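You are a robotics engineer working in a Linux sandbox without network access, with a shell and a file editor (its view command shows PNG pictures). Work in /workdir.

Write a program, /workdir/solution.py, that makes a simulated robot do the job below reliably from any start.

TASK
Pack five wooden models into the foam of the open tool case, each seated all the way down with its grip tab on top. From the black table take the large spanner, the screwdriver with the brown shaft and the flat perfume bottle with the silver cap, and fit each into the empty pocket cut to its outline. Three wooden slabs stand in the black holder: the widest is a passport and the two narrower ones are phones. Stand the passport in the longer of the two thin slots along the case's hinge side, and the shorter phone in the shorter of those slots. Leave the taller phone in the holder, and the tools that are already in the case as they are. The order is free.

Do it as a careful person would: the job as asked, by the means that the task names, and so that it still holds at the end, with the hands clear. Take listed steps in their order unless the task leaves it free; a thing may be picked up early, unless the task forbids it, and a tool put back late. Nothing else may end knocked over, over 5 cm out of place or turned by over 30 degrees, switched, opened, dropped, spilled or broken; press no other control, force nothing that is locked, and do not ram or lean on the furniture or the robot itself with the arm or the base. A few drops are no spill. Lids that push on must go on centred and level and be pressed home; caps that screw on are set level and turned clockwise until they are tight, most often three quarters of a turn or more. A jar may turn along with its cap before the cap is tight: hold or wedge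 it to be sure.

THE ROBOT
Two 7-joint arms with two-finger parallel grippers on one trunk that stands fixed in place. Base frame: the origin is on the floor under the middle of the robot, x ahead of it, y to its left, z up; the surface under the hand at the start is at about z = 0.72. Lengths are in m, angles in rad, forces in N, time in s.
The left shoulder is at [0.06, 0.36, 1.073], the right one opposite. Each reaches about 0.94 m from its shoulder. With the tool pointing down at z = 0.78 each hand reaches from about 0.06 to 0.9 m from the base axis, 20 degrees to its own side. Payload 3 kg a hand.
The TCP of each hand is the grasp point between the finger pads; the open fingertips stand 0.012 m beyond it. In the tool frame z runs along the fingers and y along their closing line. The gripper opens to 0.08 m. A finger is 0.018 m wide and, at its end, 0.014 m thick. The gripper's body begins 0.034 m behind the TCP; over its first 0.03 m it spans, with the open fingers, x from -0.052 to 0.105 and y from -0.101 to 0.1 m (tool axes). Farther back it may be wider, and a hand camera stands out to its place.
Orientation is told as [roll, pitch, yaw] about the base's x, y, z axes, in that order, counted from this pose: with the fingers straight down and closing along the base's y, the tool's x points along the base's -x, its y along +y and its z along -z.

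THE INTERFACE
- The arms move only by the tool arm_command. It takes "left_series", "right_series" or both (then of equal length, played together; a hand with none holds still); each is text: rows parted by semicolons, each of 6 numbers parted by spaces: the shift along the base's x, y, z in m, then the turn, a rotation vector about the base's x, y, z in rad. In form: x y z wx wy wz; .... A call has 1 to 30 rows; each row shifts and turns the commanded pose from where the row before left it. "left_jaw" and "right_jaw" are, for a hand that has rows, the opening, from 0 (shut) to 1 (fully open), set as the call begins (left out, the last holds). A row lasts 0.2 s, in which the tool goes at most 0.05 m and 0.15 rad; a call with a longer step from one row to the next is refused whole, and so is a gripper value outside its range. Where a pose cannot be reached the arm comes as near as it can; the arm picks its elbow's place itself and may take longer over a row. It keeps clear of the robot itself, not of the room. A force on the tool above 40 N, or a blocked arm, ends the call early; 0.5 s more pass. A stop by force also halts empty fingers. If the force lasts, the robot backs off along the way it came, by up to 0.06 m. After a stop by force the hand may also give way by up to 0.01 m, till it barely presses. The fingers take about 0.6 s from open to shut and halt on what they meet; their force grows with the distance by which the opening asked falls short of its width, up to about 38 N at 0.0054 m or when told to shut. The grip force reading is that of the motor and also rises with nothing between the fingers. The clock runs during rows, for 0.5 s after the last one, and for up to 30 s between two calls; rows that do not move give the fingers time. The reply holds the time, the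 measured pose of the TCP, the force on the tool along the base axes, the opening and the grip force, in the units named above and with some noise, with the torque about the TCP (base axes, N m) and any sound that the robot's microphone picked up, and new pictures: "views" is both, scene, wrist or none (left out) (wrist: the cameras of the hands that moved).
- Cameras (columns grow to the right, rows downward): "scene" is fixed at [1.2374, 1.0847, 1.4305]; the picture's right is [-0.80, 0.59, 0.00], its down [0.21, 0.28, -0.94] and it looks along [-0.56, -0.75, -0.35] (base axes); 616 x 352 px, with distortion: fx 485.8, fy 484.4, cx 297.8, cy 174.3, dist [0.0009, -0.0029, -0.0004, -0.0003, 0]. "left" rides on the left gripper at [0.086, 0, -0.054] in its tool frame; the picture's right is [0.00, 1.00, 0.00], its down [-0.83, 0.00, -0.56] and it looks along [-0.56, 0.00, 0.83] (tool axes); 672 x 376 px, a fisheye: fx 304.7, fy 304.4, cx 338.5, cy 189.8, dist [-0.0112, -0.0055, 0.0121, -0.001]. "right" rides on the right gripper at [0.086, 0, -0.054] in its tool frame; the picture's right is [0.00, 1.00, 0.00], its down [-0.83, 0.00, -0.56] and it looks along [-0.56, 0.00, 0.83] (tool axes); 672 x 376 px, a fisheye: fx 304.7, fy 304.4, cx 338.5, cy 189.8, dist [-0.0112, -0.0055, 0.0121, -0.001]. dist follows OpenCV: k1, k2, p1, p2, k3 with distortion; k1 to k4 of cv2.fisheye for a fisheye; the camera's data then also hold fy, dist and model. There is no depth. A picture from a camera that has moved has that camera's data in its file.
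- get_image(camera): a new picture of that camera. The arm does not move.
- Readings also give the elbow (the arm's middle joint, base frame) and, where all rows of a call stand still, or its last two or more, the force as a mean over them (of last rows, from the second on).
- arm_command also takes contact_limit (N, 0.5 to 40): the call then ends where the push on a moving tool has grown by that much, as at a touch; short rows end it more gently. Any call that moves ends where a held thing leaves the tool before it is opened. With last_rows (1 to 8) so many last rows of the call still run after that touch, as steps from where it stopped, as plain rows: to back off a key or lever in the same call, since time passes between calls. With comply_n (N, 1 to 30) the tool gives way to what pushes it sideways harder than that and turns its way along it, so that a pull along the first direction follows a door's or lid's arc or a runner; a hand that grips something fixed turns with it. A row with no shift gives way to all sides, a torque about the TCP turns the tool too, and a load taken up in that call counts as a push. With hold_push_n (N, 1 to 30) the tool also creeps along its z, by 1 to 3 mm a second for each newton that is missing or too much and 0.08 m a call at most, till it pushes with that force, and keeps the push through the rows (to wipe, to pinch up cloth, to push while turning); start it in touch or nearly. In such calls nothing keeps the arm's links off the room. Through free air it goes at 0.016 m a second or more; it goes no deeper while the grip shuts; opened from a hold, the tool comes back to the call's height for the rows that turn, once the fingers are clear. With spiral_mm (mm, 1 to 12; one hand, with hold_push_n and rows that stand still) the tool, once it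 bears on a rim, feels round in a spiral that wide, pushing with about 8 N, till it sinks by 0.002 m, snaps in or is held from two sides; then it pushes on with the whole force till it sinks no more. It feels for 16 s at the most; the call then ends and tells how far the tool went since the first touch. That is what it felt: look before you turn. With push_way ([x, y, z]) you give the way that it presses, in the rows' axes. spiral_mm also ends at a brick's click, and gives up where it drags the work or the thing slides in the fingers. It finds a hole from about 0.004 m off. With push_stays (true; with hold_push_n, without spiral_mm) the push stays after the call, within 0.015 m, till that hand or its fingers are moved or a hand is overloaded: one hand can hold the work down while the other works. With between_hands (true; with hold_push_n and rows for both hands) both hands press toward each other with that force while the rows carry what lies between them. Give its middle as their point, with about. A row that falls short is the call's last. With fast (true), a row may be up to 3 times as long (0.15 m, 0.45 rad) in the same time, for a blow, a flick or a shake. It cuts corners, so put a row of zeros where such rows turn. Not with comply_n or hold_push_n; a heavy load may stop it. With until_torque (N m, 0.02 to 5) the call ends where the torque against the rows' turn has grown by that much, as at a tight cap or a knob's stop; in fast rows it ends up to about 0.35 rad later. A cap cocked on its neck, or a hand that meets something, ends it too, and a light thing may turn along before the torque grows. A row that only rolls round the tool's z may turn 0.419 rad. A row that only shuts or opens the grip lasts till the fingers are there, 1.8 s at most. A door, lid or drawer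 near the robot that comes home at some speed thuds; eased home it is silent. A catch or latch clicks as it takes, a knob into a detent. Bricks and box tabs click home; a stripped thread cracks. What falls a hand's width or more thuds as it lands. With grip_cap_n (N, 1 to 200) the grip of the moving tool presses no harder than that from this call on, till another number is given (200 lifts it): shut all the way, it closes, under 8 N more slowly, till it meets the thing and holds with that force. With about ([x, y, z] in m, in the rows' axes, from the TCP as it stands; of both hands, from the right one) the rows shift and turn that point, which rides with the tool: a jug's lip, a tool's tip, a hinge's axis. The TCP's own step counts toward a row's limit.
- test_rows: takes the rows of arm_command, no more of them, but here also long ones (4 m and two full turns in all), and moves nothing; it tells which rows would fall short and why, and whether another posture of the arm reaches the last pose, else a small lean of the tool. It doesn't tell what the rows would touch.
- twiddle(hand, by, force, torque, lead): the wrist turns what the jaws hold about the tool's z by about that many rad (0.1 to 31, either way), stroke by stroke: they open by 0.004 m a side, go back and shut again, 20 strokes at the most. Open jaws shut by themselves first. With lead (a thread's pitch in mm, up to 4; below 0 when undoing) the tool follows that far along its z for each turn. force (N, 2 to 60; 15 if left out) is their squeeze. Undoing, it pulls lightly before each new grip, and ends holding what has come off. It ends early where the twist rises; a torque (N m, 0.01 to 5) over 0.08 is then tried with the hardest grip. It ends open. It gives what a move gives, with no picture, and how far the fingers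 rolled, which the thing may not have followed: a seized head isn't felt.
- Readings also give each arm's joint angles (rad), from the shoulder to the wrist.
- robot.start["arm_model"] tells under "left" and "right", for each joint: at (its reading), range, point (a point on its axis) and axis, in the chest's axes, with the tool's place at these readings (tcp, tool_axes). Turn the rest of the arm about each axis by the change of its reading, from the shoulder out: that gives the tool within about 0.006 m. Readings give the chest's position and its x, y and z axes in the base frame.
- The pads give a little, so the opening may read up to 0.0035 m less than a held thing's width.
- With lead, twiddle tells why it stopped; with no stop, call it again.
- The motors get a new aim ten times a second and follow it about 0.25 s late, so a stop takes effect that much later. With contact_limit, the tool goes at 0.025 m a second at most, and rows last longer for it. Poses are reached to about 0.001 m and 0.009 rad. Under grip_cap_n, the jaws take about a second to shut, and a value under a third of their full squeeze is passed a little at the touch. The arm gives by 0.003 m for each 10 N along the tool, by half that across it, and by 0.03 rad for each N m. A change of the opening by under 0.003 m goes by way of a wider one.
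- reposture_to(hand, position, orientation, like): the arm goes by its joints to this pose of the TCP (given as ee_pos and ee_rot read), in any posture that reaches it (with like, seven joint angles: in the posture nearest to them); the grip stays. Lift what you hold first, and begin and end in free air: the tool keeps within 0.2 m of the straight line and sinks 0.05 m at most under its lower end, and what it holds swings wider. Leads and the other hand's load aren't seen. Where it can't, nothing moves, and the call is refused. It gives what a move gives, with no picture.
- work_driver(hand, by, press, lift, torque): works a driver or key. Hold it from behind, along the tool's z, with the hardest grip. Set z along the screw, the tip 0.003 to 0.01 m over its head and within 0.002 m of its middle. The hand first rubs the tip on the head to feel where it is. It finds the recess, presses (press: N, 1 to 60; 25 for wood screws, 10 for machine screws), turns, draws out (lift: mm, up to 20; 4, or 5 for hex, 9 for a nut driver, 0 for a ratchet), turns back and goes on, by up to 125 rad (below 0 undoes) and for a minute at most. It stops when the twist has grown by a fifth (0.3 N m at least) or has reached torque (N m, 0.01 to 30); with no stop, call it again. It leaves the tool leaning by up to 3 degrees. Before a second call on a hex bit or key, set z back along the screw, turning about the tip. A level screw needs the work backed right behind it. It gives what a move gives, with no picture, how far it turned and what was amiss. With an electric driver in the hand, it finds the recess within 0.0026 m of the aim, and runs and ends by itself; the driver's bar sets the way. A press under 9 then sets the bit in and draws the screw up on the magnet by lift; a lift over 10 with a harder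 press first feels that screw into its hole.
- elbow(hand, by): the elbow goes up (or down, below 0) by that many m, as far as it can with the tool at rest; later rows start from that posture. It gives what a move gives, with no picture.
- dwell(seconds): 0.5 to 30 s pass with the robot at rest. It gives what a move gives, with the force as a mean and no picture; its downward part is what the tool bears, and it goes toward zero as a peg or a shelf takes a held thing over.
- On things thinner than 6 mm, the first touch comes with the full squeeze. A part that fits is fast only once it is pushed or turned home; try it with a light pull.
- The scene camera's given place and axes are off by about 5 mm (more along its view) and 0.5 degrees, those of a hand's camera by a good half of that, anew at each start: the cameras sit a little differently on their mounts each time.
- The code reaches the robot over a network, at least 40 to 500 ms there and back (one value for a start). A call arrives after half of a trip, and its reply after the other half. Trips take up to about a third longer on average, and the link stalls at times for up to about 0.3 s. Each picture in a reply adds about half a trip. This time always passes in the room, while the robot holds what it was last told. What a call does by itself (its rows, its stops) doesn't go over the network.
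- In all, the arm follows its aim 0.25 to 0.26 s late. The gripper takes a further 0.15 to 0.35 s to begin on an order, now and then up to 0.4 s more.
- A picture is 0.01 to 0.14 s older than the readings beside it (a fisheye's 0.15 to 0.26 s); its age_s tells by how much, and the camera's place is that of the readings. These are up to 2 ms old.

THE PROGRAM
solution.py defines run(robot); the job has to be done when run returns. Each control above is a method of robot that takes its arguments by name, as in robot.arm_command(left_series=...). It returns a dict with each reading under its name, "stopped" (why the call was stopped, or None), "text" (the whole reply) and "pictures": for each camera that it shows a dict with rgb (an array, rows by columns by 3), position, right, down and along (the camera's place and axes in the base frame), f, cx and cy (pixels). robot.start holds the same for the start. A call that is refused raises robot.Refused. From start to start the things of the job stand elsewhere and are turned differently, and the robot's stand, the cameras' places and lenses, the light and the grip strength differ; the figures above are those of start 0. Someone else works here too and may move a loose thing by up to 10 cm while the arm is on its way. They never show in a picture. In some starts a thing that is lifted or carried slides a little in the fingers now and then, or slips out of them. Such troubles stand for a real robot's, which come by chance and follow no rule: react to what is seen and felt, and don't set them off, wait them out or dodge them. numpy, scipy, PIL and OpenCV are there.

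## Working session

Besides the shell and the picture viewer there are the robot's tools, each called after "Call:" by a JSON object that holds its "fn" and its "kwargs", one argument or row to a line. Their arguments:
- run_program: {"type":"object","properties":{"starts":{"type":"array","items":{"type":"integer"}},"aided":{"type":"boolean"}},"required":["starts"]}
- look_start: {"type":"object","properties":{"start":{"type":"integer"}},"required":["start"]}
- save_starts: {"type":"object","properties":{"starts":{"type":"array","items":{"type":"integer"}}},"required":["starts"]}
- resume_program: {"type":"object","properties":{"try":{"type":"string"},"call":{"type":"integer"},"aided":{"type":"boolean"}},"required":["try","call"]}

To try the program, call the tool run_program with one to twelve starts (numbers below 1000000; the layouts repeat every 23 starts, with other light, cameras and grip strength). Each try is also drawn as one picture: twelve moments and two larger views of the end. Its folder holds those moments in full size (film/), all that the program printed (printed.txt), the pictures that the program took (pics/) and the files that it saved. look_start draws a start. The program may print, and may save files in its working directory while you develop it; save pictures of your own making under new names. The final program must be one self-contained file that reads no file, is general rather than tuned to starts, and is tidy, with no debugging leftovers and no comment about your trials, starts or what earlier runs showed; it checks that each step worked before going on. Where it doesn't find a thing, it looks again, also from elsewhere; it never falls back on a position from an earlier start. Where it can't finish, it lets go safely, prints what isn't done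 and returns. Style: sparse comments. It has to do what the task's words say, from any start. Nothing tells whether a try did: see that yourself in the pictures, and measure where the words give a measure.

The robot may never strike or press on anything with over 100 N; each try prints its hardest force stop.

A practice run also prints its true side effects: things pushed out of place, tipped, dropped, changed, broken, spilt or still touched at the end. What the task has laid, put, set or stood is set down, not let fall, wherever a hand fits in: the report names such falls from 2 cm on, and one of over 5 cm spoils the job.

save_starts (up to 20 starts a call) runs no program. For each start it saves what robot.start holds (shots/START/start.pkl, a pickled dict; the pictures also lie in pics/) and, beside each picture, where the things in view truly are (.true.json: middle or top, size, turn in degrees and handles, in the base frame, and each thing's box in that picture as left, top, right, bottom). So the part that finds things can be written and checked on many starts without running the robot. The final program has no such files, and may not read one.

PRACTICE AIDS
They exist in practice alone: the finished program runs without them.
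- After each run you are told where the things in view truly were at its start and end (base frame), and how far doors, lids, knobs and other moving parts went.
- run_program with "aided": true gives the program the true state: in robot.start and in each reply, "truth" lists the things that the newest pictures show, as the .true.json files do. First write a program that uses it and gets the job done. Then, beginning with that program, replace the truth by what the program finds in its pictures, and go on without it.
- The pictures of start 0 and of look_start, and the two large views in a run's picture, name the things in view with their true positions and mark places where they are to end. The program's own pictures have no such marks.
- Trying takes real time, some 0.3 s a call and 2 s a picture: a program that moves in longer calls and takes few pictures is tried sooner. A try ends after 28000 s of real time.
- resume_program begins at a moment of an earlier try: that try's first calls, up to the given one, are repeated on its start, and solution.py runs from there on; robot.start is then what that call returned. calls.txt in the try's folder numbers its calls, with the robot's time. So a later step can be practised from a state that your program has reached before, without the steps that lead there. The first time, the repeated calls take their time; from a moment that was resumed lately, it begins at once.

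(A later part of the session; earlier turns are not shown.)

```bash
cd /workdir && cat src/c_vision.py
```

```text
# ---------------------------------------------------------------- seeing

LENS_AXES = np.array([(0, 1, 0), (-0.8272, 0, -0.5619), (-0.5619, 0, 0.8272)]).T
LENS_PLACE = np.array([0.086, 0, -0.054])


class Camera:
    """What is learnt about a hand camera: how it sits on its mount, and its colour cast."""

    def __init__(self):
        self.mount = pose(LENS_PLACE @ LENS_AXES)
        self.blue_gain = 1.0


class View:
    """A picture from a hand camera."""

    def __init__(self, picture, tool, opening, camera):
        self.picture, self.tool, self.camera = picture, tool, camera
        left, _, right = np.linalg.svd(np.stack([picture[k] for k in ('right', 'down', 'along')], 1))
        self.base = pose(origin(tool))
        self.base[:3, :3] = left @ right
        self.gripper = gripper_boxes(opening + 3 * MM).at(tool).grown(2 * MM)
        self.rgb = cv2.GaussianBlur(np.asarray(picture['rgb'], np.float32), (0, 0), 0.6)
        self.grey = self.rgb.mean(2)
        self.wood = np.maximum(self.rgb[..., 0] - camera.blue_gain * self.rgb[..., 2], -3)

    @property
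    def frame(self):
        return self.base @ self.camera.mount

    def project(self, points):
        frame, lens = self.frame, self.picture
        local = (points - origin(frame)) @ frame[:3, :3]
        radius = np.hypot(local[..., 0], local[..., 1]) + 1e-12
        angle = np.minimum(np.arctan2(radius, local[..., 2]), 1.4)
        scale = angle * np.polyval([*lens['dist'][3::-1], 1], angle ** 2) / radius
        return local[..., :2] * scale[..., None] * (lens['f'], lens['fy']) + (lens['cx'], lens['cy'])

    def shows(self, points, screens=Boxes()):
        pixels = self.project(points)
        size = np.array(self.grey.shape[::-1])
        inside = ((pixels > 4) & (pixels < size - 5)).all(-1) & (norm(pixels - size / 2) < 0.48 * size[0])
        inside[inside] = ~(self.gripper + screens).hide(origin(self.frame), points[inside])
        return inside

    def sample(self, image, points):
        return lookup(image, self.project(points))


def lookup(image, pixels):
    grid = np.ascontiguousarray(pixels, np.float32)
    if grid.ndim == 2:
        return lookup(image, grid[None])[0]
    if not grid.size:
        return np.zeros(grid.shape[:2] + image.shape[2:])
    return cv2.remap(image, grid, None, cv2.INTER_LINEAR, borderMode=cv2.BORDER_REPLICATE)


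def expected_edges(view, shape, frame, screens, reach):
    """The edge samples that should show: their index, place, direction, darker side and whether they are contours."""
    eye = origin(view.frame)
    points = carry(frame, shape.edges[:, :3])
    along, first, second = (shape.edges[:, k:k + 3] @ frame[:3, :3].T for k in (3, 6, 9))
    kind = shape.edges[:, 12]
    sight = unit(eye - points)
    facing_first, facing_second = dot(first, sight), dot(second, sight)
    body = shape.solid.at(frame)
    contour = ((facing_first > 0) != (facing_second > 0)) & (kind != GROOVE)
    contour[contour] = ~body.hide(eye, points[contour] - 0.1 * sight[contour])
    rise = first[:, 2] - second[:, 2]
    lit = np.where(rise > 0, facing_first, facing_second) > 0.1
    lit &= (abs(rise) > 0.5) & (np.maximum(first[:, 2], second[:, 2]) > 0.4)
    crease = lit & (facing_first > 0) & (facing_second > 0) & (kind == WOOD)
    darker = np.where(crease[:, None], -np.where(rise[:, None] > 0, first, second), first + second)
    darker[kind == GROOVE] = -second[kind == GROOVE]
    keep = (contour | crease | (kind == GROOVE)) & (abs(dot(along, sight)) < 0.99)
    keep[keep] = view.shows(points[keep], screens + body)
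    faint, bright = keep & ~lit, keep & crease
    if faint.any() and bright.any():
        gaps = norm(view.project(points[faint])[:, None] - view.project(points[bright]))
        keep[faint] = gaps.min(1) > reach + 2
    return np.flatnonzero(keep), points[keep], along[keep], darker[keep], contour[keep]


def measure_edges(view, shape, frame, screens, reach):
    """Searches across each expected edge; gives its index, offset and strength, and how the offset moves."""
    index, points, along, darker, contour = expected_edges(view, shape, frame, screens, reach)
    pixels = view.project(points)
    motion = np.stack([view.project(points + 1e-5 * axis) - pixels for axis in (X, Y, Z)], -1) / 1e-5
    tangent = unit(np.einsum('nij,nj->ni', motion, along))
    normal = tangent[:, ::-1] * (1, -1)
    gradient = np.einsum('ni,nij->nj', normal, motion)
    side = np.where(dot(gradient, darker) < 0, -1, 1)[:, None]
    normal, gradient = normal * side, gradient * side

    offsets = np.arange(-reach - 2.5, reach + 2.6, 0.5)
    line = pixels[:, None] + offsets[:, None] * normal[:, None]
    grey, wood = (sum(lookup(image, line + k * tangent[:, None]) for k in (-1, 0, 1)) / 3 for image in (view.grey, view.wood))
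    drop, fading = (grey[:, 2:-6] - grey[:, 6:-2]) / 2, (wood[:, :-8] - wood[:, 8:]) / 4
    outline = (abs(drop) + fading) * np.clip(fading / 1.5, 0, 1)
    drop = np.where(contour[:, None], np.where(shape.edges[index, 12, None] == METAL, abs(drop), outline), drop)
    before, middle, after = drop[:, :-2], drop[:, 1:-1], drop[:, 2:]
    offsets = offsets[5:-5]
    peaks = np.where((middle >= before) & (middle > after), np.maximum(middle, 0), 0)
    best = np.arange(len(index)), (np.sqrt(peaks) * np.exp(-0.7 * (offsets / reach) ** 2)).argmax(1)
    bend = np.maximum(2 * middle[best] - before[best] - after[best], 1e-6)
    found = offsets[best[1]] + 0.25 * np.clip((after[best] - before[best]) / bend, -1, 1)
    return index, found, peaks[best], points, gradient


def twist_rows(pivot, points, gradient):
    local, pull = carry(inverse(pivot), points), gradient @ pivot[:3, :3]
    return np.c_[pull, np.cross(local, pull)]


class Fit:
    """Pose of a shape fitted to the edges in some views.

    The shape may move from its first guess along and about the pivot's axes, by about `slack` (mm and degrees).
    With `calibrate`, the mount of the views' camera is fitted too.
    """

    MOUNT_SLACK = np.r_[4 * MM, 4 * MM, 6 * MM, np.full(3, 0.4 * DEG)]
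    NOISE = 1.0

    def __init__(self, views, shape, guess, slack, pivot=None, screens=Boxes(), reaches=(8, 5, 3, 2, 2), calibrate=False):
        pivot = shifted(np.eye(4), origin(guess)) if pivot is None else pivot
        slack = np.r_[np.multiply(slack, [MM] * 3 + [DEG] * 3), self.MOUNT_SLACK if calibrate else np.full(6, 1e-9), 0.3]
        state = np.zeros(13)
        mount = views[0].camera.mount
        self.pose, self.match, self.count = guess, 0.0, 0
        for reach in reaches:
            rows, found, strength = [], [], []
            for view in views:
                _, offset, power, points, gradient = measure_edges(view, shape, self.pose, screens, reach)
                rows.append(np.c_[twist_rows(pivot, points, gradient), -twist_rows(view.frame, points, gradient), np.ones(len(points))])
                found.append(offset)
                strength.append(power)
            rows, found, strength = np.concatenate(rows), np.concatenate(found) - state[12], np.concatenate(strength)
            if len(found) < 12:
                self.match = 0.0
                return
            trust = np.clip((strength - 1.0) / 4, 0, 1)
            step = np.zeros(13)
            for scale in np.geomspace(reach / 2, max(reach / 6, 0.4), 6):
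                weight = trust / (1 + ((found - rows @ step) / scale) ** 2) / self.NOISE ** 2
                information = rows.T @ (rows * weight[:, None]) + np.diag(slack ** -2.0)
                step = np.linalg.solve(information, rows.T @ (weight * found) - state / slack ** 2)
            state += step
            self.pose = pivot @ pose(state[:3], state[3:6]) @ inverse(pivot) @ guess
            if calibrate:
                views[0].camera.mount = mount @ pose(state[6:9], state[9:12])
            self.misses = found - rows @ step
            self.count = len(found)
            self.match = float(np.mean((abs(self.misses) < 1.0) & (strength > 1.5)))

    @property
    def score(self):
        return self.match * min(1, self.count / 100)


def best_fit(fits, enough):
    """Goes through the fits until one matches well enough; a later one must be clearly better to be preferred."""
    best = None
    for fit in fits:
        if best is None or fit.match > best.match + 0.07 and fit.count > best.count / 2:
            best = fit
        if best.match > enough:
            break
    return best


CELL = 4 * MM


def search(field, points, weights, region, yaws, count):
    """The level poses in a region (x0, x1, y0, y1) at which the weighted points gather most of the field."""
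    xs, ys = np.arange(*region[:2], CELL), np.arange(*region[2:], CELL)
    half = int(norm(points[:, :2]).max() / CELL) + 2
    scores = np.zeros((len(yaws), len(xs), len(ys)), np.float32)
    for z in np.unique(points[:, 2]):
        layer = field(np.stack(np.broadcast_arrays(xs[:, None], ys, z), -1)).astype(np.float32)
        level = points[:, 2] == z
        for score, yaw in zip(scores, yaws):
            cells = np.round(carry(turn(Z, yaw), points[level])[:, :2] / CELL).astype(int) + half
            kernel = np.zeros((2 * half + 1,) * 2, np.float32)
            np.add.at(kernel, tuple(cells.T), weights[level])
            score += cv2.filter2D(layer, -1, kernel, borderType=cv2.BORDER_CONSTANT)
    found = []
    for _ in range(count):
        k, i, j = np.unravel_index(scores.argmax(), scores.shape)
        found.append((scores[k, i, j], pose((xs[i], ys[j], 0), Z * yaws[k])))
        scores[np.cos(yaws - yaws[k]) > 0.85, max(i - 4, 0):i + 5, max(j - 4, 0):j + 5] = -1
    return found


def find_case(views):
    """The rough pose of the case, from the pattern of its dark pockets, or None."""
    def relief(points):
        total, seen = 0, 0
        for view in views:
            shade, shows = np.log(view.sample(view.grey, points) + 10), view.shows(points)
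            total = total + shows * np.clip((shade - cv2.GaussianBlur(shade, (0, 0), 3)) / 0.08, -1, 1)
            seen = seen + shows
        return total / np.maximum(seen, 1)

    rims, outward = FOAM.edges[:, :3] + FOAM_Z * Z, FOAM.edges[:, 9:12] * 5 * MM
    points = np.concatenate([rims + outward, rims - outward]).round(6)
    weights = np.repeat([1, -1], len(rims)) / (2 * len(rims))
    (score, frame), = search(relief, points, weights, (0.35, 1.3, -0.7, 0.7), np.arange(-30, 31, 2) * DEG, 1)
    return shifted(frame, FOAM_Z * Z) if score > 0.25 else None


def woodiness(views, screens):
    """A field that is 1 where every view that shows the place sees wood, and 0 where one does not."""
    masks = [np.clip((view.wood / (view.rgb[..., 0] + 40) - 0.09) / 0.07, 0, 1) for view in views]

    def field(points):
        least = np.full(points.shape[:-1], 2.0)
        for view, mask in zip(views, masks):
            least = np.where(view.shows(points, screens), np.minimum(least, view.sample(mask, points)), least)
        return np.where(least > 1, 0.15, least)

    return field


def candidates(model, views, screens, region, rest):
    """Rough poses at which the model, lying as `rest` puts it at the origin, would explain the wood that is seen."""
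    bulk = model.bulk.at(rest)
    heights = carry(rest, model.points)[:, 2]
    low, high = heights.min(), heights.max()
    levels = [high - 0.045, high - 0.01] if high - low > 0.06 else [low + 0.25 * (high - low), high - 0.008]
    span = np.arange(-0.15, 0.15, CELL / 2)
    points = np.stack(np.meshgrid(span, span, [*levels, high + 0.012]), -1).reshape(-1, 3)
    gap = bulk.distance(points)
    inside, around = gap < MM, (gap > 5 * MM) & (gap < 15 * MM)
    weights = inside / inside.sum() - 0.8 * around / around.sum()
    yaws = np.arange(0, 180 if model.slab and rest[2, 2] > 0.9 else 360, 6) * DEG
    found = search(woodiness(views, screens), points[weights != 0], weights[weights != 0], region, yaws, 5)
    return [frame @ rest for score, frame in found if score > 0.2]
```

```bash
cd /workdir && cat src/d_arm.py src/e_hand.py
```

```text
# ---------------------------------------------------------------- planning

DOWN = turn(Y, np.pi)
WIDE = 0.08
TRAVEL_MARGIN = 18 * MM


def facing(yaw, tilt):
    """Tool orientation; at yaw 0 the camera is nearest the robot, and a positive tilt points the fingers away from it."""
    return turn(Z, yaw) @ turn(Y, -np.asarray(tilt, float)) @ DOWN


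def spread(poses, step, angle):
    """Poses at even steps along straight lines through the given ones, without the first."""
    poses = np.asarray(poses)
    legs = difference(poses[:-1], poses[1:])
    reached = np.r_[0, np.cumsum(np.maximum(norm(legs[:, :3]) / step, norm(legs[:, 3:]) / angle) + 1e-9)]
    places = np.linspace(0, reached[-1], int(reached[-1] * 0.999) + 2)[1:]
    leg = np.clip(np.searchsorted(reached, places) - 1, 0, len(legs) - 1)
    part = legs[leg] * ((places - reached[leg]) / np.diff(reached)[leg])[:, None]
    result = pose(rotvec=part[:, 3:]) @ poses[leg]
    result[:, :3, 3] = origin(poses[leg]) + part[:, :3]
    return result


def sweep(start, end, positions, shares, long_way):
    """Poses that turn from start to end about the vertical, the short or the long way round."""
    yaw = (heading(end[..., 1:]) - heading(start[..., 1:]) + np.pi) % (2 * np.pi) - np.pi
    lean = rotvec(turn(Z, -yaw) @ end @ inverse(start))
    yaw = yaw - np.where(yaw > 0, 2, -2) * np.pi * long_way
    poses = turn(Z, shares * yaw[..., None]) @ pose(rotvec=shares[..., None] * lean[..., None, :]) @ start
    poses[..., :3, 3] = positions
    return poses


@functools.cache
def hand_points(opening, fine):
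    gripper = gripper_boxes(opening)
    fingers = Boxes(gripper.frames[:6], gripper.halves[:6])
    body = Boxes(gripper.frames[6:], gripper.halves[6:]) + FITTINGS
    return fingers.skin(8 * MM if fine else 30 * MM), body.skin(14 * MM if fine else 32 * MM)


def hand_room(tools, opening, obstacles, fine=True):
    """The room to spare round the hand. In fine work the fingers need little of it."""
    fingers, body = (obstacles.distance(carry(tools, points)).min(-1) for points in hand_points(round(opening, 3), fine))
    return np.minimum((fingers - 2 * MM) * (8 if fine else 1), body - 6 * MM)


class Kinematics:
    """One arm as its controller moves it: along straight lines, with the least joint motion."""

    def __init__(self, model, chest):
        self.rest = np.array(model['at'])
        self.low, self.high = np.transpose(model['range'])
        self.low[3] = 0.6
        self.axes = unit(np.array(model['axis']) @ chest[:3, :3].T)
        self.points = carry(chest, np.array(model['point']))
        self.twists = np.zeros((7, 4, 4))
        self.twists[:, :3, :3] = np.cross(np.eye(3), self.axes[:, None])
        self.twists[:, :3, 3] = np.cross(self.points, self.axes)
        self.home = pose(model['tcp'])
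        self.home[:3, :3] = Rotation.from_matrix(np.transpose(model['tool_axes'])).as_matrix()
        self.home = chest @ self.home
        shoulder, upper, elbow, wrist, flange = self.points[[1, 2, 3, 5, 6]]
        forearm = self.axes[4] * np.sign(self.axes[4] @ (wrist - elbow))
        side, back = self.axes[5], -self.home[:3, 2]
        balls = [(2, shoulder + s * (upper - shoulder), 0.075) for s in (0.45, 0.75)]
        balls += [(2, elbow + s * self.axes[3], 0.075) for s in (-0.045, 0.045)]
        balls += [(4, wrist - s * forearm, 0.064) for s in (0.38, 0.33, 0.28, 0.23)]
        balls += [(4, wrist - s * forearm + t * side, r) for s, t, r in
                  ((0.18, 0.04, 0.056), (0.13, 0.075, 0.042), (0.095, 0.085, 0.04), (0.055, 0.09, 0.042), (0, 0.08, 0.055))]
        balls += [(5, wrist + s * side, 0.055) for s in (0, 0.04)]
        balls += [(5, flange + s * back, 0.05) for s in (0.06, 0.09, 0.12, 0.148)]
        self.ball_links, self.balls, self.radii = (np.array(column) for column in zip(*balls))

    def links(self, joints):
        angles = (joints - self.rest)[..., None, None]
        steps = np.eye(4) + np.sin(angles) * self.twists + (1 - np.cos(angles)) * (self.twists @ self.twists)
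        return np.stack(list(itertools.accumulate(np.moveaxis(steps, -3, 0), np.matmul)), -3)

    def ball_places(self, joints):
        return carry(self.links(joints)[..., self.ball_links, :, :], self.balls[:, None])[..., 0, :]

    def boxes(self, joints):
        links = Boxes(pose(self.ball_places(joints)), np.outer(self.radii, (1, 1, 1)))
        return links + Boxes.spanning((-52, 110, -102, 102, -145, 12)).at(self.links(joints)[6] @ self.home)

    def room(self, joints, obstacles):
        return (obstacles.distance(self.ball_places(joints)) - self.radii - 6 * MM).min(-1)

    def follow(self, joints, ways, upright=False):
        """The joints along each way (ways by steps), and how far they stay from their limits."""
        joints = np.broadcast_to(joints, (len(ways), 7))
        free = np.arange(7) != 2 if upright else np.ones(7)
        trace, misses = [], []
        for goals in np.moveaxis(ways, 1, 0):
            joints = joints * free
            for _ in range(3):
                links = self.links(joints)
                tool = links[:, 6] @ self.home
                axes = (links[..., :3, :3] @ self.axes[..., None])[..., 0] * free[:, None]
                levers = origin(tool)[:, None] - carry(links, self.points[:, None])[..., 0, :]
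                jacobian = np.concatenate([np.cross(axes, levers), axes], -1)
                error = difference(tool, goals)
                gram = np.swapaxes(jacobian, 1, 2) @ jacobian + 1e-4 * np.eye(6)
                step = (jacobian @ np.linalg.solve(gram, error[..., None]))[..., 0]
                joints = joints + step / np.maximum(1, abs(step).max(1, keepdims=True) / 0.4)
            trace.append(joints)
            misses.append(norm(error))
        trace = np.stack(trace, 1)
        play = np.minimum(trace - self.low, (self.high - trace) * (1, 1, 1, 2, 1, 1, 1)).min(-1)
        return trace, np.where(np.stack(misses, 1) < 0.02, play, -1)

    def posture(self, tools):
        """The joints that reach each pose with the elbow up, and their play."""
        shares = np.linspace(0, 1, 9)[1:]
        both = np.concatenate([tools, tools])
        positions = origin(self.home) + shares[:, None] * (origin(both) - origin(self.home))[:, None]
        ways = sweep(self.home, both, positions, shares, np.arange(len(both)) >= len(tools))
        trace, play = self.follow(self.rest, ways, upright=True)
        best = play[:, -1].reshape(2, -1).argmax(0) * len(tools) + np.arange(len(tools))
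        return trace[best, -1], play[best, -1]

    def line(self, joints, poses, opening, obstacles, play=0.03):
        """The joints at the end of straight moves through these poses, if the arm and the hand can make them."""
        way = spread(poses, 0.01, 0.05)
        (trace,), (plays,) = self.follow(joints, way[None])
        if plays.min() > play and min(self.room(trace, obstacles).min(), hand_room(way, opening, obstacles + TRUNK).min()) > 0:
            return trace[-1]

    def route(self, joints, start, end, opening, obstacles, load=np.zeros((0, 3)), play=0.1, tries=3):
        """A clear way through the air and the joints at its end, or None. The load's points are in the tool's frame."""
        a, b = origin(start), origin(end)
        random = np.random.default_rng(0)
        for attempt in range(tries):
            if attempt:
                count = 60
                middle = (a + b) / 2 + random.normal(0, 0.12, (count, 3)) - 0.05 * X
                middle[:, 2] = max(a[2], b[2]) + random.uniform(-0.03, 0.2, count)
                rise, share = random.uniform(-0.3, 1.3, (2, count, 1)).clip(0, 1), random.uniform(-0.3, 1.3, count).clip(0, 1)
            else:
                height, rise = np.array(list(itertools.product((0, 0.04, 0.09, 0.15), (0, 0.6, 1)))).T
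                middle = np.c_[np.tile((a + b)[:2] / 2, (len(height), 1)), max(a[2], b[2]) + height]
                middle[0] = (a + b) / 2
                rise, share = np.array([rise, rise])[..., None], np.full(len(height), 0.5)
            ends = [p + Z * r * np.maximum(middle[:, 2:] - p[2], 0) for p, r in zip((a, b), rise)]
            places = np.stack(np.broadcast_arrays(a, ends[0], middle, ends[1], b), 1)
            knots = np.dstack([places, np.stack(np.broadcast_arrays(0, 0, share, 1, 1), 1)])
            knots, long_way = np.concatenate([knots, knots]), np.arange(2 * len(knots)) >= len(knots)
            angle = norm(difference(start, end)[3:])
            legs = np.diff(knots, axis=1)
            legs[..., 3] *= 0.15 * np.where(long_way, 2 * np.pi - angle, angle)[:, None]
            reached = np.cumsum(np.c_[np.zeros(len(knots)), norm(legs) + 1e-9], 1)
            dense = np.array([[np.interp(np.linspace(0, r[-1], 41), r, column) for column in k.T] for r, k in zip(reached, knots)])
            ways = sweep(start, end, np.swapaxes(dense[:, :3], 1, 2), dense[:, 3], long_way)
            trace, plays = self.follow(joints, ways)
            able = np.flatnonzero((plays.min(1) > np.minimum(play, plays[:, 0] - 0.02)) & (plays[:, -1] > play))
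            if not len(able):
                continue
            ways, trace, length = ways[able], trace[able], reached[able, -1]
            room = np.minimum(self.room(trace, obstacles), hand_room(ways, opening, obstacles + TRUNK, fine=False))
            if len(load):
                room = np.minimum(room, (obstacles + TRUNK).distance(carry(ways, load)).min(-1))
            gone = np.linspace(0, 1, 41) * length[:, None]
            needed = np.minimum(room[:, :1] + 0.15 * gone, room[:, -1:].clip(4 * MM) + 0.15 * gone[:, ::-1]) - 3 * MM
            cost = length + 3 * (0.05 - room[:, 4:-4].min(1)).clip(0) + 0.1 * abs(trace[:, -1, 2])
            cost[(room < np.minimum(needed, TRAVEL_MARGIN)).any(1)] = np.inf
            if cost.min() < np.inf:
                return ways[cost.argmin()], trace[cost.argmin(), -1]


class Grips:
    """The ways to hold a model by its tab: across it or by its ends, with the hand leaning about the closing line."""

    def __init__(self, model):
        length, thickness, height = np.ptp(model.tab, axis=1)
        rows = []
        for quarter, tilt, slide, shallow in itertools.product(range(4), np.arange(-45, 46, 5) * DEG, (0, -1, 1), (0, 1)):
            by_ends, depth = quarter % 2, height - (4 + 4 * shallow) * MM
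            if by_ends and slide:
                continue
            hold = facing(quarter * np.pi / 2, tilt)
            middle = np.r_[model.tab[:2].mean(1) + (slide * (length / 2 - 12 * MM), 0), model.height - depth / 2]
            rise = 12 * MM * np.cos(tilt) + 9 * MM * abs(np.sin(tilt)) - depth / 2
            hold[:3, 3] = middle + hold[:3, 2] * rise / hold[2, 2]
            width = length if by_ends else thickness
            cost = (tilt / 0.6) ** 2 + 1.5 * by_ends + 0.5 * abs(slide) + 0.6 * shallow
            rows.append((hold, width, round(width + (16 if by_ends else 24) * MM, 3), cost))
        self.holds, self.widths, self.openings, self.costs = (np.array(column) for column in zip(*rows))

    def strain(self, kinematics, frame, rise, obstacles, among):
        """For each grip, how awkward it is with the model at this pose and lifted from it; infinite if impossible."""
        cost = np.full(len(self.holds), np.inf)
        index = np.flatnonzero(among)
        if not len(index):
            return cost
        tools = frame @ self.holds[index]
        joints, play = kinematics.posture(tools)
        lifted, lifted_play = kinematics.follow(joints, shifted(tools, rise * Z)[:, None].repeat(2, 1))
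        play = np.minimum(play, lifted_play[:, -1])
        room = np.minimum(kinematics.room(joints, obstacles), kinematics.room(lifted[:, -1], obstacles))
        for opening in np.unique(self.openings):
            chosen = (self.openings[index] == opening) & (play > 0.12) & (room > 0)
            if chosen.any():
                spare = np.minimum(room[chosen], hand_room(tools[chosen], opening, obstacles + TRUNK))
                tight = 2 * (1 - spare / 0.016).clip(0) ** 2 + 2 * (1 - play[chosen] / 0.45).clip(0)
                cost[index[chosen]] = np.where(spare > 0, tight, np.inf)
        return cost


# ---------------------------------------------------------------- moving

SETTLE = 3


class Setback(Exception):
    """A step did not work out."""


class Arm:
    """One arm of the robot, with its gripper and camera."""

    def __init__(self, robot, side):
        self.robot, self.side = robot, side
        chest = pose(robot.start['chest position'])
        chest[:3, :3] = Rotation.from_matrix(np.transpose(robot.start['chest axes'])).as_matrix()
        self.kinematics = Kinematics(robot.start['arm_model'][side], chest)
        self.outward = 1 if side == 'left' else -1
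        self.parking = pose((0.33, 0.56 * self.outward, 1.22)) @ DOWN
        self.ready = pose((0.41, 0.24 * self.outward, 1.2)) @ DOWN
        self.ready_joints = self.kinematics.posture(self.ready[None])[0][0]
        self.camera = Camera()
        self.case = None
        self.opening = WIDE
        self.read(robot.start)

    def read(self, reply):
        self.reply = reply
        self.tool = pose(reply[self.side + '_ee_pos'], Rotation.from_euler('xyz', reply[self.side + '_ee_rot']).as_rotvec()) @ DOWN
        self.joints = np.array(reply[self.side + '_joint angles'])
        self.width = reply[self.side + '_width']

    def call(self, control, **arguments):
        try:
            self.read(control(**arguments))
        except self.robot.Refused as refusal:
            raise Setback(f'the {self.side} arm refused: {refusal}') from None

    def command(self, rows, **options):
        series = ';'.join(' '.join(f'{value:.6f}' for value in row) for row in rows)
        self.call(self.robot.arm_command, **{self.side + '_series': series}, **options)

    def move(self, poses, step=0.04, angle=0.13, look=False):
        way = [self.tool, *spread([self.tool, *poses], step, angle)]
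        way = np.array(way + way[-1:] * SETTLE * look)
        for first in range(0, len(way) - 1, 30):
            part = way[first:first + 31]
            views = 'wrist' if look and first + 31 >= len(way) else 'none'
            self.command(difference(part[:-1], part[1:]), views=views)
            miss = difference(self.tool, part[-1])
            if self.reply['stopped'] or norm(miss[:3]) > 0.012 or norm(miss[3:]) > 0.06:
                raise Setback(self.reply['stopped'] or f'the {self.side} arm fell short')
        return self.view() if look else None

    def feel(self, goal, overshoot=0.0):
        """Moves straight to the goal and then slowly lower; tells whether a touch ended the move."""
        way = [self.tool, *spread([self.tool, goal], 4.5 * MM, 0.03)]
        way = np.array(way + [shifted(goal, -depth * Z) for depth in np.arange(0, overshoot, 1.5 * MM) + 1.5 * MM])
        for first in range(0, len(way) - 1, 30):
            part = way[first:first + 31]
            self.command(difference(part[:-1], part[1:]), contact_limit=5)
            if self.reply['stopped']:
                return True
        return False

    def align(self, goal, tolerance):
        for _ in range(3):
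            miss = difference(self.tool, goal)
            if norm(miss[:3]) < tolerance and norm(miss[3:]) < 8 * tolerance:
                return
            self.move([goal], 0.01, 0.04)

    def straighten(self):
        """At the ready pose, brings back an elbow that has wandered."""
        if abs(self.joints - self.ready_joints).max() > 0.15:
            self.call(self.robot.reposture_to, hand=self.side, position=origin(self.ready).tolist(), orientation=[0, 0, 0],
                      like=self.ready_joints.tolist())

    def open(self, opening):
        if opening != self.opening:
            self.command(np.zeros((1, 6)), **{self.side + '_jaw': opening / WIDE})
            self.opening = opening

    def grips(self, width):
        return self.opening == 0 and abs(self.width + 0.5 * MM - width) < 2.5 * MM

    def view(self):
        return View(self.reply['pictures'][self.side], self.tool, self.width, self.camera)

    def look(self):
        self.command(np.zeros((1, 6)), views='wrist')
        return self.view()
```

```bash
cd /workdir && sed -n 1,290p src/f_job.py
```

```text
# ---------------------------------------------------------------- the job

HOVER = 0.06
CLEARANCE = 0.025
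WIDE_REACH = (14, 8, 5, 3, 2, 2)
Plan = collections.namedtuple('Plan', 'arm hold width opening target')


class Job:
    def __init__(self, robot):
        self.left, self.right = self.arms = Arm(robot, 'left'), Arm(robot, 'right')
        self.tall_phone = slab('tall phone', 70.8, 9.5, 156.5, 7, 41.3, 176.6)
        self.passport = slab('passport', 90.6, 11.6, 125.1, 0, 46.6, 146.7, placed(-198.2, -151.5, -85))
        self.phone = slab('short phone', 70.8, 9.5, 128.5, 7, 41.3, 148.6, placed(-91.9, -150.9, -110))
        self.spanner, self.screwdriver, self.bottle = spanner(), screwdriver(), bottle()
        self.to_pack = [self.bottle, self.passport, self.phone, self.screwdriver, self.spanner]
        self.models = [*self.to_pack, self.tall_phone]
        self.case = None
        self.holder = self.idle_arm = Boxes()
        self.holder_mark = self.spare_slot = None
        self.wary = True
        self.hold = None

    # ---- what is where

    def furniture(self):
        return (CASE + GLASS).at(self.case) + self.holder

    def things(self, without=None):
        return sum((m.bulk.at(m.pose) for m in self.models if m.pose is not None and m is not without), Boxes())

    def obstacles(self, without=None):
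        """While things are being looked for, this takes in all that could stand on the table."""
        return TABLE.grown(0.2 * Z * self.wary) + self.furniture() + self.things(without) + self.idle_arm

    def screens(self, without=None):
        """What hides things from a camera; the top of the foam is left open."""
        sunk = Boxes(CASE.frames[:1], CASE.halves[:1] - 5 * MM) + Boxes(CASE.frames[1:], CASE.halves[1:])
        return sunk.at(self.case) + self.things(without).grown(2 * MM)

    def missing(self):
        return [model for model in self.models if model.pose is None]

    def in_case(self, frame):
        x, y, z = origin(inverse(self.case) @ frame)
        return abs(x) < 0.33 and abs(y) < 0.25 and z > -0.15

    def in_holder(self, model, frame):
        return model.slab and frame[2, 2] > 0.9 and 0.01 < origin(frame)[2] - TABLE_Z < HOLDER_HEIGHT

    def packed(self, model):
        if model.pose is None:
            return False
        offset = inverse(self.case @ model.seat) @ model.pose
        return norm(origin(offset)) < 0.01 and abs(carry(offset, model.points) - model.points)[:, 2].max() < 5 * MM

    def sunk(self, model, frame):
        """How deep a model at this pose stands in the foam or the holder."""
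        if self.in_case(frame):
            return max(FOAM_Z - carry(frame, model.points)[:, 2].min(), 0)
        return TABLE_Z + HOLDER_HEIGHT - origin(frame)[2] if self.in_holder(model, frame) else 0

    # ---- going and looking

    def travel(self, arm, goal, look=False):
        found = arm.kinematics.route(arm.joints, arm.tool, goal, arm.opening, self.obstacles())
        if found:
            arm.move(found[0][1:], look=look)
        return bool(found)

    def activate(self, arm):
        other = self.left if arm is self.right else self.right
        self.idle_arm = other.kinematics.boxes(other.joints)

    def go_to(self, arm, goal):
        self.activate(arm)
        if norm(difference(arm.tool, goal)) > 0.02 and not self.travel(arm, goal):
            raise Setback(f'the {arm.side} arm has no way out')

    def make_room(self, arm):
        other = self.left if arm is self.right else self.right
        self.go_to(other, other.parking)
        self.activate(arm)

    def look_at(self, arm, target, distance, yaw):
        """A view of the target from about this distance and yaw, or None."""
        options = np.array(list(itertools.product((1, 1.2, 1.45), (0, -20, 20, -45, 45), range(-30, 31, 10))))
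        tools = facing((yaw + options[:, 1]) * DEG, options[:, 2] * DEG)
        sight = tools[:, :3, :3] @ unit(LENS_AXES @ (0, -0.12, 1))
        eyes = target - sight * distance * options[:, :1]
        tools[:, :3, 3] = eyes - tools[:, :3, :3] @ LENS_PLACE
        joints, play = arm.kinematics.posture(tools)
        obstacles, screens = self.obstacles(), self.screens()
        room = np.minimum(arm.kinematics.room(joints, obstacles), hand_room(tools, arm.opening, obstacles + TRUNK, fine=False))
        cost = 2 * options[:, 0] + abs(options[:, 1]) / 40 + 4 * sight[:, 2]
        able = [k for k in np.argsort(cost) if play[k] > 0.2 and room[k] > 0.025
                and not screens.hide(eyes[k], (target + 0.06 * unit(eyes[k] - target))[None])[0]]
        for k in able[:4]:
            if self.travel(arm, tools[k], look=True):
                return arm.view()

    def views_of(self, arm, target, *wishes):
        self.make_room(arm)
        views = [self.look_at(arm, np.asarray(target, float), distance, arm.outward * yaw) for distance, yaw in wishes]
        return [view for view in views if view]

    def spot(self, x, y, z):
        """A place given by x and y in the case's frame, at the height z."""
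        return carry(self.case, np.array([(x, y, z - FOAM_Z)]))[0]

    # ---- finding

    def find_the_case(self):
        self.case = find_case([arm.view() for arm in self.arms])
        for arm, yaw in itertools.product(self.arms, (-0.4, 0.8, -0.4)):
            if self.case is None:
                self.case = find_case([arm.move([arm.tool @ turn(Z, yaw)], look=True)])
        if self.case is None:
            raise Setback('the case is not in sight')

    def calibrate(self, arm):
        """Fits the case and the camera's mount to views of the foam from several sides."""
        middle = self.spot(-0.17, 0.03 if arm is self.left else -0.06, FOAM_Z)
        views = self.views_of(arm, middle, (0.3, 0), (0.2, -130), (0.2, -70), (0.18, -10), (0.2, 50))
        for _ in range(2):
            fit = Fit(views, FOAM, self.case, (20, 20, 0.3, 0.02, 0.02, 3), screens=self.things(), calibrate=True,
                      reaches=WIDE_REACH) if len(views) > 1 else None
            if fit and fit.match > 0.4:
                self.case = arm.case = fit.pose
                colours = np.concatenate([view.sample(view.rgb, carry(self.case, FOAM.edges[:, :3])) for view in views])
                arm.camera.blue_gain = float(np.median(colours[:, 0] / (colours[:, 2] + 0.1)))
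                return
            arm.camera.mount = Camera().mount
            views += self.views_of(arm, middle, (0.26, -40), (0.26, 20))
            found = find_case(views) if views else None
            self.case = self.case if found is None else found
        raise Setback(f'the {arm.side} camera cannot make out the foam')

    def track_case(self, arm, view):
        """Updates the case from a view of its foam, and follows it with all that lies in it if it has been shifted."""
        screens = self.things().grown(4 * MM)
        fit = Fit([view], FOAM, arm.case, (1, 1, 0.1, 0.01, 0.01, 0.2), screens=screens, reaches=(5, 3, 2, 2))
        if fit.count < 60:
            return
        if fit.match < 0.4:
            found = find_case([view])
            fit = Fit([view], FOAM, arm.case if found is None else found, (10, 10, 0.1, 0.01, 0.01, 2), screens=screens,
                      reaches=WIDE_REACH)
            if fit.match < 0.6:
                return
            shift = fit.pose @ inverse(arm.case)
            for model in filter(self.packed, self.to_pack):
                model.pose = shift @ model.pose
            for either in self.arms:
                either.case = shift @ either.case
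        self.case = arm.case = fit.pose

    def refine(self, model, views, guess, slack, **options):
        screens = self.screens(model)
        if self.in_holder(model, guess):
            screens += HOLDER_SLOT.at(pose(origin(guess) * (1, 1, 0) + TABLE_Z * Z, Z * heading(guess)))
        return Fit(views, model, guess, slack, **{'pivot': guess, 'screens': screens, **options})

    def at_rest(self, model, views, guess, reaches=(8, 5, 3, 2, 2)):
        """The fit of a model that rests as in the guess, unless a tilted or raised pose fits much better."""
        slack = (8, 8, 0.2, 2, 0.2, 5) if model.slab and guess[2, 2] > 0.9 else (8, 8, 0.2, 0.1, 0.1, 5)
        fit = self.refine(model, views, guess, slack, reaches=reaches)
        if 0.2 < fit.match < 0.7 and (model.leads or len(views) == 1):
            free = self.refine(model, views, fit.pose, (10, 10, 10, 8, 8, 5), reaches=WIDE_REACH)
            if free.match > max(fit.match + 0.2, 0.65) and carry(free.pose, model.points)[:, 2].min() > TABLE_Z - 3 * MM:
                return free
        return fit

    def rests(self, model, height):
        """The ways in which the model can lie on a surface at this height."""
        if not model.slab:
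            return [pose(height * Z)]
        standing = [pose(HOLDER_FLOOR_Z * Z)] if height == TABLE_Z else []
        fallen = [pose((0, model.height / 2, height + model.bulk.halves[0, 1])) @ UPRIGHT] if model.leads else []
        return standing + fallen

    def recognise(self, views, region, height):
        """Searches a region (x0, x1, y0, y1) of a surface for the missing models; the best fits claim their places first."""
        fits = []
        for model in self.missing() if views else []:
            guesses = [frame for rest in self.rests(model, height) for frame in candidates(model, views, self.screens(), region, rest)]
            if height == FOAM_Z and model.seat is not None:
                guesses.append(self.case @ model.seat)
            fits += [(self.at_rest(model, views, guess), model) for guess in guesses if self.vacant(model, guess)]
        for fit, model in sorted(fits, key=lambda entry: -entry[0].score):
            if model.pose is None and fit.score > 0.5 and self.vacant(model, fit.pose):
                model.pose = fit.pose

    def vacant(self, model, frame):
        return np.mean(self.things(model).distance(carry(frame, model.points)) < 3 * MM) < 0.2

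    def survey(self):
        """Looks over the table in front of the case, and then over the foam, until every model is found."""
        x, y, _ = origin(self.case)
        views = []
        for distance, yaws in ((0.42, (0, -70)), (0.38, (50, -120))):
            if self.missing():
                for arm, stations in ((self.right, (-0.12,)), (self.left, (0.14, 0.45))):
                    if arm.case is None:
                        self.calibrate(arm)
                    for station in stations:
                        views += self.views_of(arm, self.spot(-0.5, station, TABLE_Z + 0.03), *((distance, yaw) for yaw in yaws))
                self.recognise(views, (x - 0.78, x - 0.05, y - 0.45, y + 0.95), TABLE_Z)
            if self.missing():
                views_of_foam = self.views_of(self.left, self.spot(-0.14, 0, FOAM_Z), *((0.33, yaw) for yaw in yaws))
                self.recognise(views_of_foam, (x - 0.34, x + 0.2, y - 0.26, y + 0.26), FOAM_Z)

    def search(self):
        """Looks for the missing models, first where they were last known to be."""
        for arm in self.arms:
            if origin(arm.tool)[2] < 1.05:
                self.go_to(arm, arm.ready)
        self.wary = True
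        try:
            for model in self.missing():
                for lead in model.leads:
                    if model.pose is None:
                        height = FOAM_Z if self.in_case(pose((*lead[:2], FOAM_Z))) else TABLE_Z
                        arm = min(self.arms, key=lambda arm: norm(lead - arm.kinematics.points[0]))
                        views = self.views_of(arm, (*lead[:2], height + 0.04), (0.38, 0), (0.36, -60))
                        self.recognise(views, np.repeat(lead[:2], 2) + (-0.26, 0.26, -0.26, 0.26), height)
            self.survey()
        finally:
            self.wary = False
        self.track_holder()

    def lose(self, model, *leads):
        """Marks a model as missing; if it stood in the holder, the others there may have gone with it."""
        together = [m for m in self.models if m.pose is not None and self.in_holder(m, m.pose)]
        for each in together if model in together else [model]:
            each.pose, each.leads, each.rechecked = None, list(leads), True

    def track_holder(self):
        """Outlines the holder round the slabs; later it goes along with the tall phone."""
        standing = [m for m in self.models if m.pose is not None and self.in_holder(m, m.pose)]
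        if not standing:
            return
        anchor = standing[-1].pose
        mark = pose(origin(anchor) * (1, 1, 0) + TABLE_Z * Z, Z * heading(anchor))
        if self.holder_mark is None:
            feet = np.concatenate([carry(inverse(mark) @ m.pose, m.points[m.points[:, 2] < 0.05]) for m in standing]) / MM
            low, high = feet.min(0) - (18, 22, 0), feet.max(0) + (18, 22, 0)
            self.holder = Boxes.spanning((low[0], high[0], low[1], high[1], 0, HOLDER_HEIGHT / MM)).at(mark)
            self.holder_mark = mark if len(standing) == 3 else None
            self.spare_slot = self.passport.pose if self.passport in standing else None
        elif self.tall_phone in standing and norm(origin(mark) - origin(self.holder_mark)) > 8 * MM:
            mark = max(self.turned_too(self.tall_phone, mark), key=lambda frame: frame[:3, 0] @ self.holder_mark[:3, 0])
            shift = mark @ inverse(self.holder_mark)
            self.holder, self.spare_slot, self.holder_mark = self.holder.at(shift), shift @ self.spare_slot, mark

    # ---- choosing a grip

    def turned_too(self, model, frame):
        return [frame, frame @ turn(Z, np.pi)] if model.slab else [frame]

    def free_places(self, model):
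        """Where the model could be set down for a new grip."""
        if model.slab:
            free = model is self.phone and self.spare_slot is not None and self.vacant(model, self.spare_slot)
            return [pose(origin(self.spare_slot), Z * heading(self.spare_slot))] if free else []
        frames = np.array([placed(x, y, (TABLE_Z - FOAM_Z) / MM, yaw) for x, y, yaw in
                           itertools.product((-470, -530), range(80, 480, 60), range(0, 360, 30))])
        points = carry(frames, model.points)
        free = (self.furniture() + self.things(model)).distance(carry(self.case, points)).min(1) > 0.03
        free &= TABLE_TOP.distance(points).max(1) < -0.015
        return list(self.case @ np.random.default_rng(0).permutation(frames[free])[:40])

    def plans(self, model):
        """Plans to bring the model to its seat, best first; then plans to bring it to where a better grip is possible."""
        grips, others = Grips(model), self.obstacles(without=model)

        def strains(frame, among):
            obstacles, rise = others + model.bulk.at(frame), self.sunk(model, frame) + CLEARANCE
            return np.array([grips.strain(arm.kinematics, frame, rise, obstacles, chosen) for arm, chosen in zip(self.arms, among)])

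        def ranked(options, count):
            flat = np.array([cost for _, cost in options])
            for k in np.argsort(flat, axis=None)[:count]:
                option, arm, grip = np.unravel_index(k, flat.shape)
                if flat[option, arm, grip] < np.inf:
                    target = inverse(self.case) @ options[option][0]
                    yield Plan(self.arms[arm], grips.holds[grip], grips.widths[grip], grips.openings[grip], target)
```

```bash
cd /workdir && sed -n 291,530p src/f_job.py
```

```text
        every = np.ones((2, len(grips.holds)), bool)
        stretch = [[norm(origin(model.pose) - arm.kinematics.points[0])] for arm in self.arms]
        pick = strains(model.pose, every) + grips.costs + 2 * np.array(stretch)
        for failure in model.failures:
            pick[self.arms.index(failure.arm)] += norm(difference(failure.hold, grips.holds)[:, 3:]) < 0.3
        seats = [(seat, strains(seat, every)) for seat in self.turned_too(model, self.case @ model.seat)]
        yield from ranked([(seat, pick + cost) for seat, cost in seats], 12)
        finish = np.min([cost for _, cost in seats], 0) + grips.costs
        useful = np.any([cost < min(np.sort(cost, axis=None)[40], 99) for cost in (pick, finish)], 0)
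        stages = []
        for place in self.free_places(model):
            for stage in self.turned_too(model, place):
                cost = strains(stage, useful)
                stages.append((stage, pick + cost + (cost + finish).min()))
        if stages:
            yield from ranked(stages, 12)

    def way_in(self, arm, joints, start, grasp, opening):
        """The way to a grasp: a route through the air, then straight down."""
        obstacles = self.obstacles()
        for height in (HOVER, 0.13, 0.2):
            above = shifted(grasp, height * Z)
            route = arm.kinematics.route(joints, start, above, opening, obstacles, tries=2)
            there = arm.kinematics.line(route[1], [above, grasp], opening, obstacles) if route else None
            if there is not None:
                return route[0], there

    def way_out(self, arm, joints, model, frame, hold, opening, target):
        """The straight moves that free a held model, and the route from there to above its target."""
        grasp, goal = frame @ hold, target @ hold
        above = shifted(goal, (self.sunk(model, target) + CLEARANCE) * Z)
        load, obstacles = carry(inverse(hold), model.points), self.obstacles(model)
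        sunk = self.sunk(model, frame)
        slides = [np.zeros(3)] + [length * turn(Z, k * np.pi / 4)[:3, 0] for length in (0.02, 0.05, 0.09) for k in range(8)]
        least = sunk + CLEARANCE
        heights = [h for h in (FOAM_Z + 0.045 - origin(frame)[2], 0.13, 0.07) if h > least] + [least]
        tries = 0
        for slide, height in itertools.product(slides, heights):
            moves = [shifted(grasp, offset) for offset in (0 * Z, (sunk + 0.012) * Z, (sunk + 0.012) * Z + slide, height * Z + slide)]
            gaps = obstacles.distance(carry(spread(moves[1:], 0.01, 1), load)).min(1)
            if gaps.min() < min(8 * MM, gaps[0] - MM):
                continue
            free = arm.kinematics.line(joints, moves, opening, obstacles)
            if free is None:
                continue
            route = arm.kinematics.route(free, moves[-1], above, opening, obstacles, load, tries=2)
            if route and arm.kinematics.line(route[1], [above, goal], opening, obstacles) is not None:
                return moves[1:], route[0]
            tries += 1
            if tries > 3:
                return None

    def choose(self, model):
        self.idle_arm = Boxes()
        for plan in self.plans(model):
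            arm = plan.arm
            way = self.way_in(arm, arm.ready_joints, arm.ready, model.pose @ plan.hold, plan.opening)
            if way and self.way_out(arm, way[1], model, model.pose, plan.hold, plan.opening, arm.case @ plan.target):
                return plan
        raise Setback(f'no grip serves to move the {model.name}')

    # ---- picking and placing

    def approach(self, model, plan):
        """Brings the open hand above the model and checks that the model is still there."""
        arm = plan.arm
        self.make_room(arm)
        self.go_to(arm, arm.ready)
        arm.straighten()
        arm.open(plan.opening)
        way = self.way_in(arm, arm.joints, arm.tool, model.pose @ plan.hold, plan.opening)
        if not way:
            raise Setback(f'there is no way to the {model.name}')
        view = arm.move([*way[0][1:], shifted(model.pose @ plan.hold, HOVER * Z)], look=True)
        guesses = (model.pose @ placed(along, 0, 0) for along in (0, 12, -12, 24, -24))
        fit = best_fit((self.at_rest(model, [view], guess, WIDE_REACH) for guess in guesses), 0.85)
        if fit.match < (0.45 if model.rechecked else 0.65):
            self.lose(model, origin(model.pose))
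            raise Setback(f'the {model.name} is not where it was')
        model.pose, model.rechecked = fit.pose, False

    def grasp(self, model, plan):
        arm, grasp = plan.arm, model.pose @ plan.hold
        above = shifted(grasp, HOVER * Z)
        if arm.kinematics.line(arm.joints, [arm.tool, above, grasp], plan.opening, self.obstacles()) is None:
            raise Setback(f'the way to the {model.name} is not free')
        arm.move([above, shifted(grasp, 0.03 * Z)], 0.015)
        if not arm.feel(grasp):
            arm.align(grasp, MM)
            arm.open(0)
        if arm.grips(plan.width):
            self.hold = inverse(model.pose) @ arm.tool
            if self.in_hand(model, plan, arm.look()) > 0.4:
                return
        arm.open(plan.opening)
        arm.move([above], 0.015)
        raise Setback(f'the fingers missed the tab of the {model.name}')

    def in_hand(self, model, plan, view):
        """Updates where the hand is on the held model; gives how well the view bears that out."""
        slack = (3, 0.7, 3, 0.7, 4, 0.7) if plan.width < 0.02 else (2, 0.7, 3, 1.5, 4, 3)
        model.pose = view.tool @ inverse(self.hold)
        guesses = (pose(-slid * MM * Z) @ view.tool @ turn(Y, pitch * DEG) @ inverse(self.hold)
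                   for pitch, slid in itertools.product((0, -8, 8, -18, 18, -30, 30), (0, 8)))
        fit = best_fit((self.refine(model, [view], guess, slack, pivot=view.tool, reaches=WIDE_REACH) for guess in guesses), 0.7)
        if fit.match > 0.4:
            model.pose, self.hold = fit.pose, inverse(fit.pose) @ view.tool
        return fit.match

    def deliver(self, model, plan, target):
        """Carries the held model to a pose given in the case's frame, and lowers it until it rests there."""
        arm = plan.arm
        ways = self.way_out(arm, arm.joints, model, arm.tool @ inverse(self.hold), self.hold, plan.opening, arm.case @ target)
        if not ways:
            raise Setback(f'the {model.name} cannot be carried in this grip')
        arm.move(ways[0], 0.015)
        view = arm.move(ways[1][1:], 0.03, 0.12, look=True)
        sunk = self.sunk(model, arm.case @ target)

        def aim(view, nudge):
            self.in_hand(model, plan, view)
            self.track_case(arm, view)
            goal = arm.case @ target @ placed(*nudge, 0) @ self.hold
            entry = shifted(goal, (sunk + 7 * MM) * Z)
            if norm(difference(arm.tool, entry)[:2]) > 0.03:
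                raise Setback(f'the place for the {model.name} has shifted')
            return goal, entry

        for nudge in ((0, 0), (0, 0), (2, 0), (-2, 0), (0, 2), (0, -2)):
            goal, entry = aim(view, nudge)
            level = shifted(entry, (origin(arm.tool) - origin(entry))[2].clip(0) * Z)
            goal, entry = aim(arm.move([level, entry], 0.01, 0.04, look=True), nudge)
            arm.align(entry, 0.5 * MM)
            touched = arm.feel(shifted(goal, 6 * MM * Z), overshoot=18 * MM)
            if not arm.grips(plan.width):
                raise Setback(f'the {model.name} left the fingers')
            if touched and (origin(arm.tool) - origin(goal))[2] < 9 * MM:
                return
            view = arm.move([shifted(arm.tool, ((origin(entry) - origin(arm.tool))[2] + 0.012) * Z)], 0.01, look=True)
        raise Setback(f'the {model.name} does not go down into its place')

    def release(self, model, plan, expected):
        """Lets go, withdraws and checks how the model lies."""
        arm = plan.arm
        arm.open(plan.opening)
        model.pose = expected
        fit = self.at_rest(model, [arm.move([shifted(arm.tool, 0.045 * Z)], 0.015, look=True)], expected, WIDE_REACH)
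        if fit.match > 0.5:
            model.pose = fit.pose
        else:
            self.lose(model, origin(expected))

    def abandon(self, model, plan, source):
        """After a setback, puts a model that is still held back where it came from, or else down where it is."""
        arm = plan.arm
        for _ in range(2):
            if arm.grips(plan.width):
                with contextlib.suppress(Setback):
                    self.deliver(model, plan, inverse(arm.case) @ source)
                    return self.release(model, plan, source)
        if arm.grips(plan.width):
            arm.feel(shifted(arm.tool, (TABLE_Z - origin(arm.tool)[2]) * Z))
            return self.release(model, plan, arm.tool @ inverse(self.hold))
        arm.open(plan.opening)
        under = origin(arm.tool @ inverse(self.hold))
        model.pose = source
        if norm((under - origin(source))[:2]) > 0.1:
            model.pose, model.leads = None, [under, origin(source)]

    def transfer(self, model):
        plan = self.choose(model)
        source = None
        try:
            self.approach(model, plan)
            self.grasp(model, plan)
            source = model.pose
            self.deliver(model, plan, plan.target)
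        except Setback:
            if model.pose is not None and (source is None or plan.arm.grips(plan.width)):
                model.failures.append(plan)
            if source is not None:
                self.abandon(model, plan, source)
            raise
        self.release(model, plan, plan.arm.case @ plan.target)

    def pack(self, model):
        """Makes a few attempts to pack a model; gives the last thing that went wrong."""
        trouble = None
        for _ in range(4):
            try:
                if model.pose is None:
                    self.search()
                if model.pose is None:
                    return f'the {model.name} was not found'
                if not self.packed(model):
                    self.transfer(model)
            except Setback as setback:
                trouble = str(setback)
        return trouble

    def inspect(self):
        """Checks that the packed models still lie in their seats."""
        arm = min(self.arms, key=lambda arm: norm(origin(arm.tool) - origin(self.case)))
        views = self.views_of(arm, self.spot(-0.16, 0, FOAM_Z), (0.33, 0))
        for view in views:
            self.track_case(arm, view)
            for model in filter(self.packed, self.to_pack):
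                fit = self.at_rest(model, [view], model.pose)
                if fit.count > 40 and fit.match < 0.4:
                    self.lose(model, origin(model.pose))

    def run(self):
        troubles = {}
        try:
            self.find_the_case()
            self.search()
            for _ in range(3):
                troubles = {model: self.pack(model) for model in self.to_pack}
                with contextlib.suppress(Setback):
                    self.inspect()
                if all(map(self.packed, self.to_pack)):
                    break
        except Setback as setback:
            troubles = dict.fromkeys(self.to_pack, str(setback))
        for arm in self.arms if self.case is not None else []:
            with contextlib.suppress(Setback):
                self.go_to(arm, arm.parking)
        for model in self.to_pack:
            if not self.packed(model):
                print(f'Not done: the {model.name} is not packed ({troubles[model] or "it does not lie in its seat"}).')


def run(robot):
    Job(robot).run()
```

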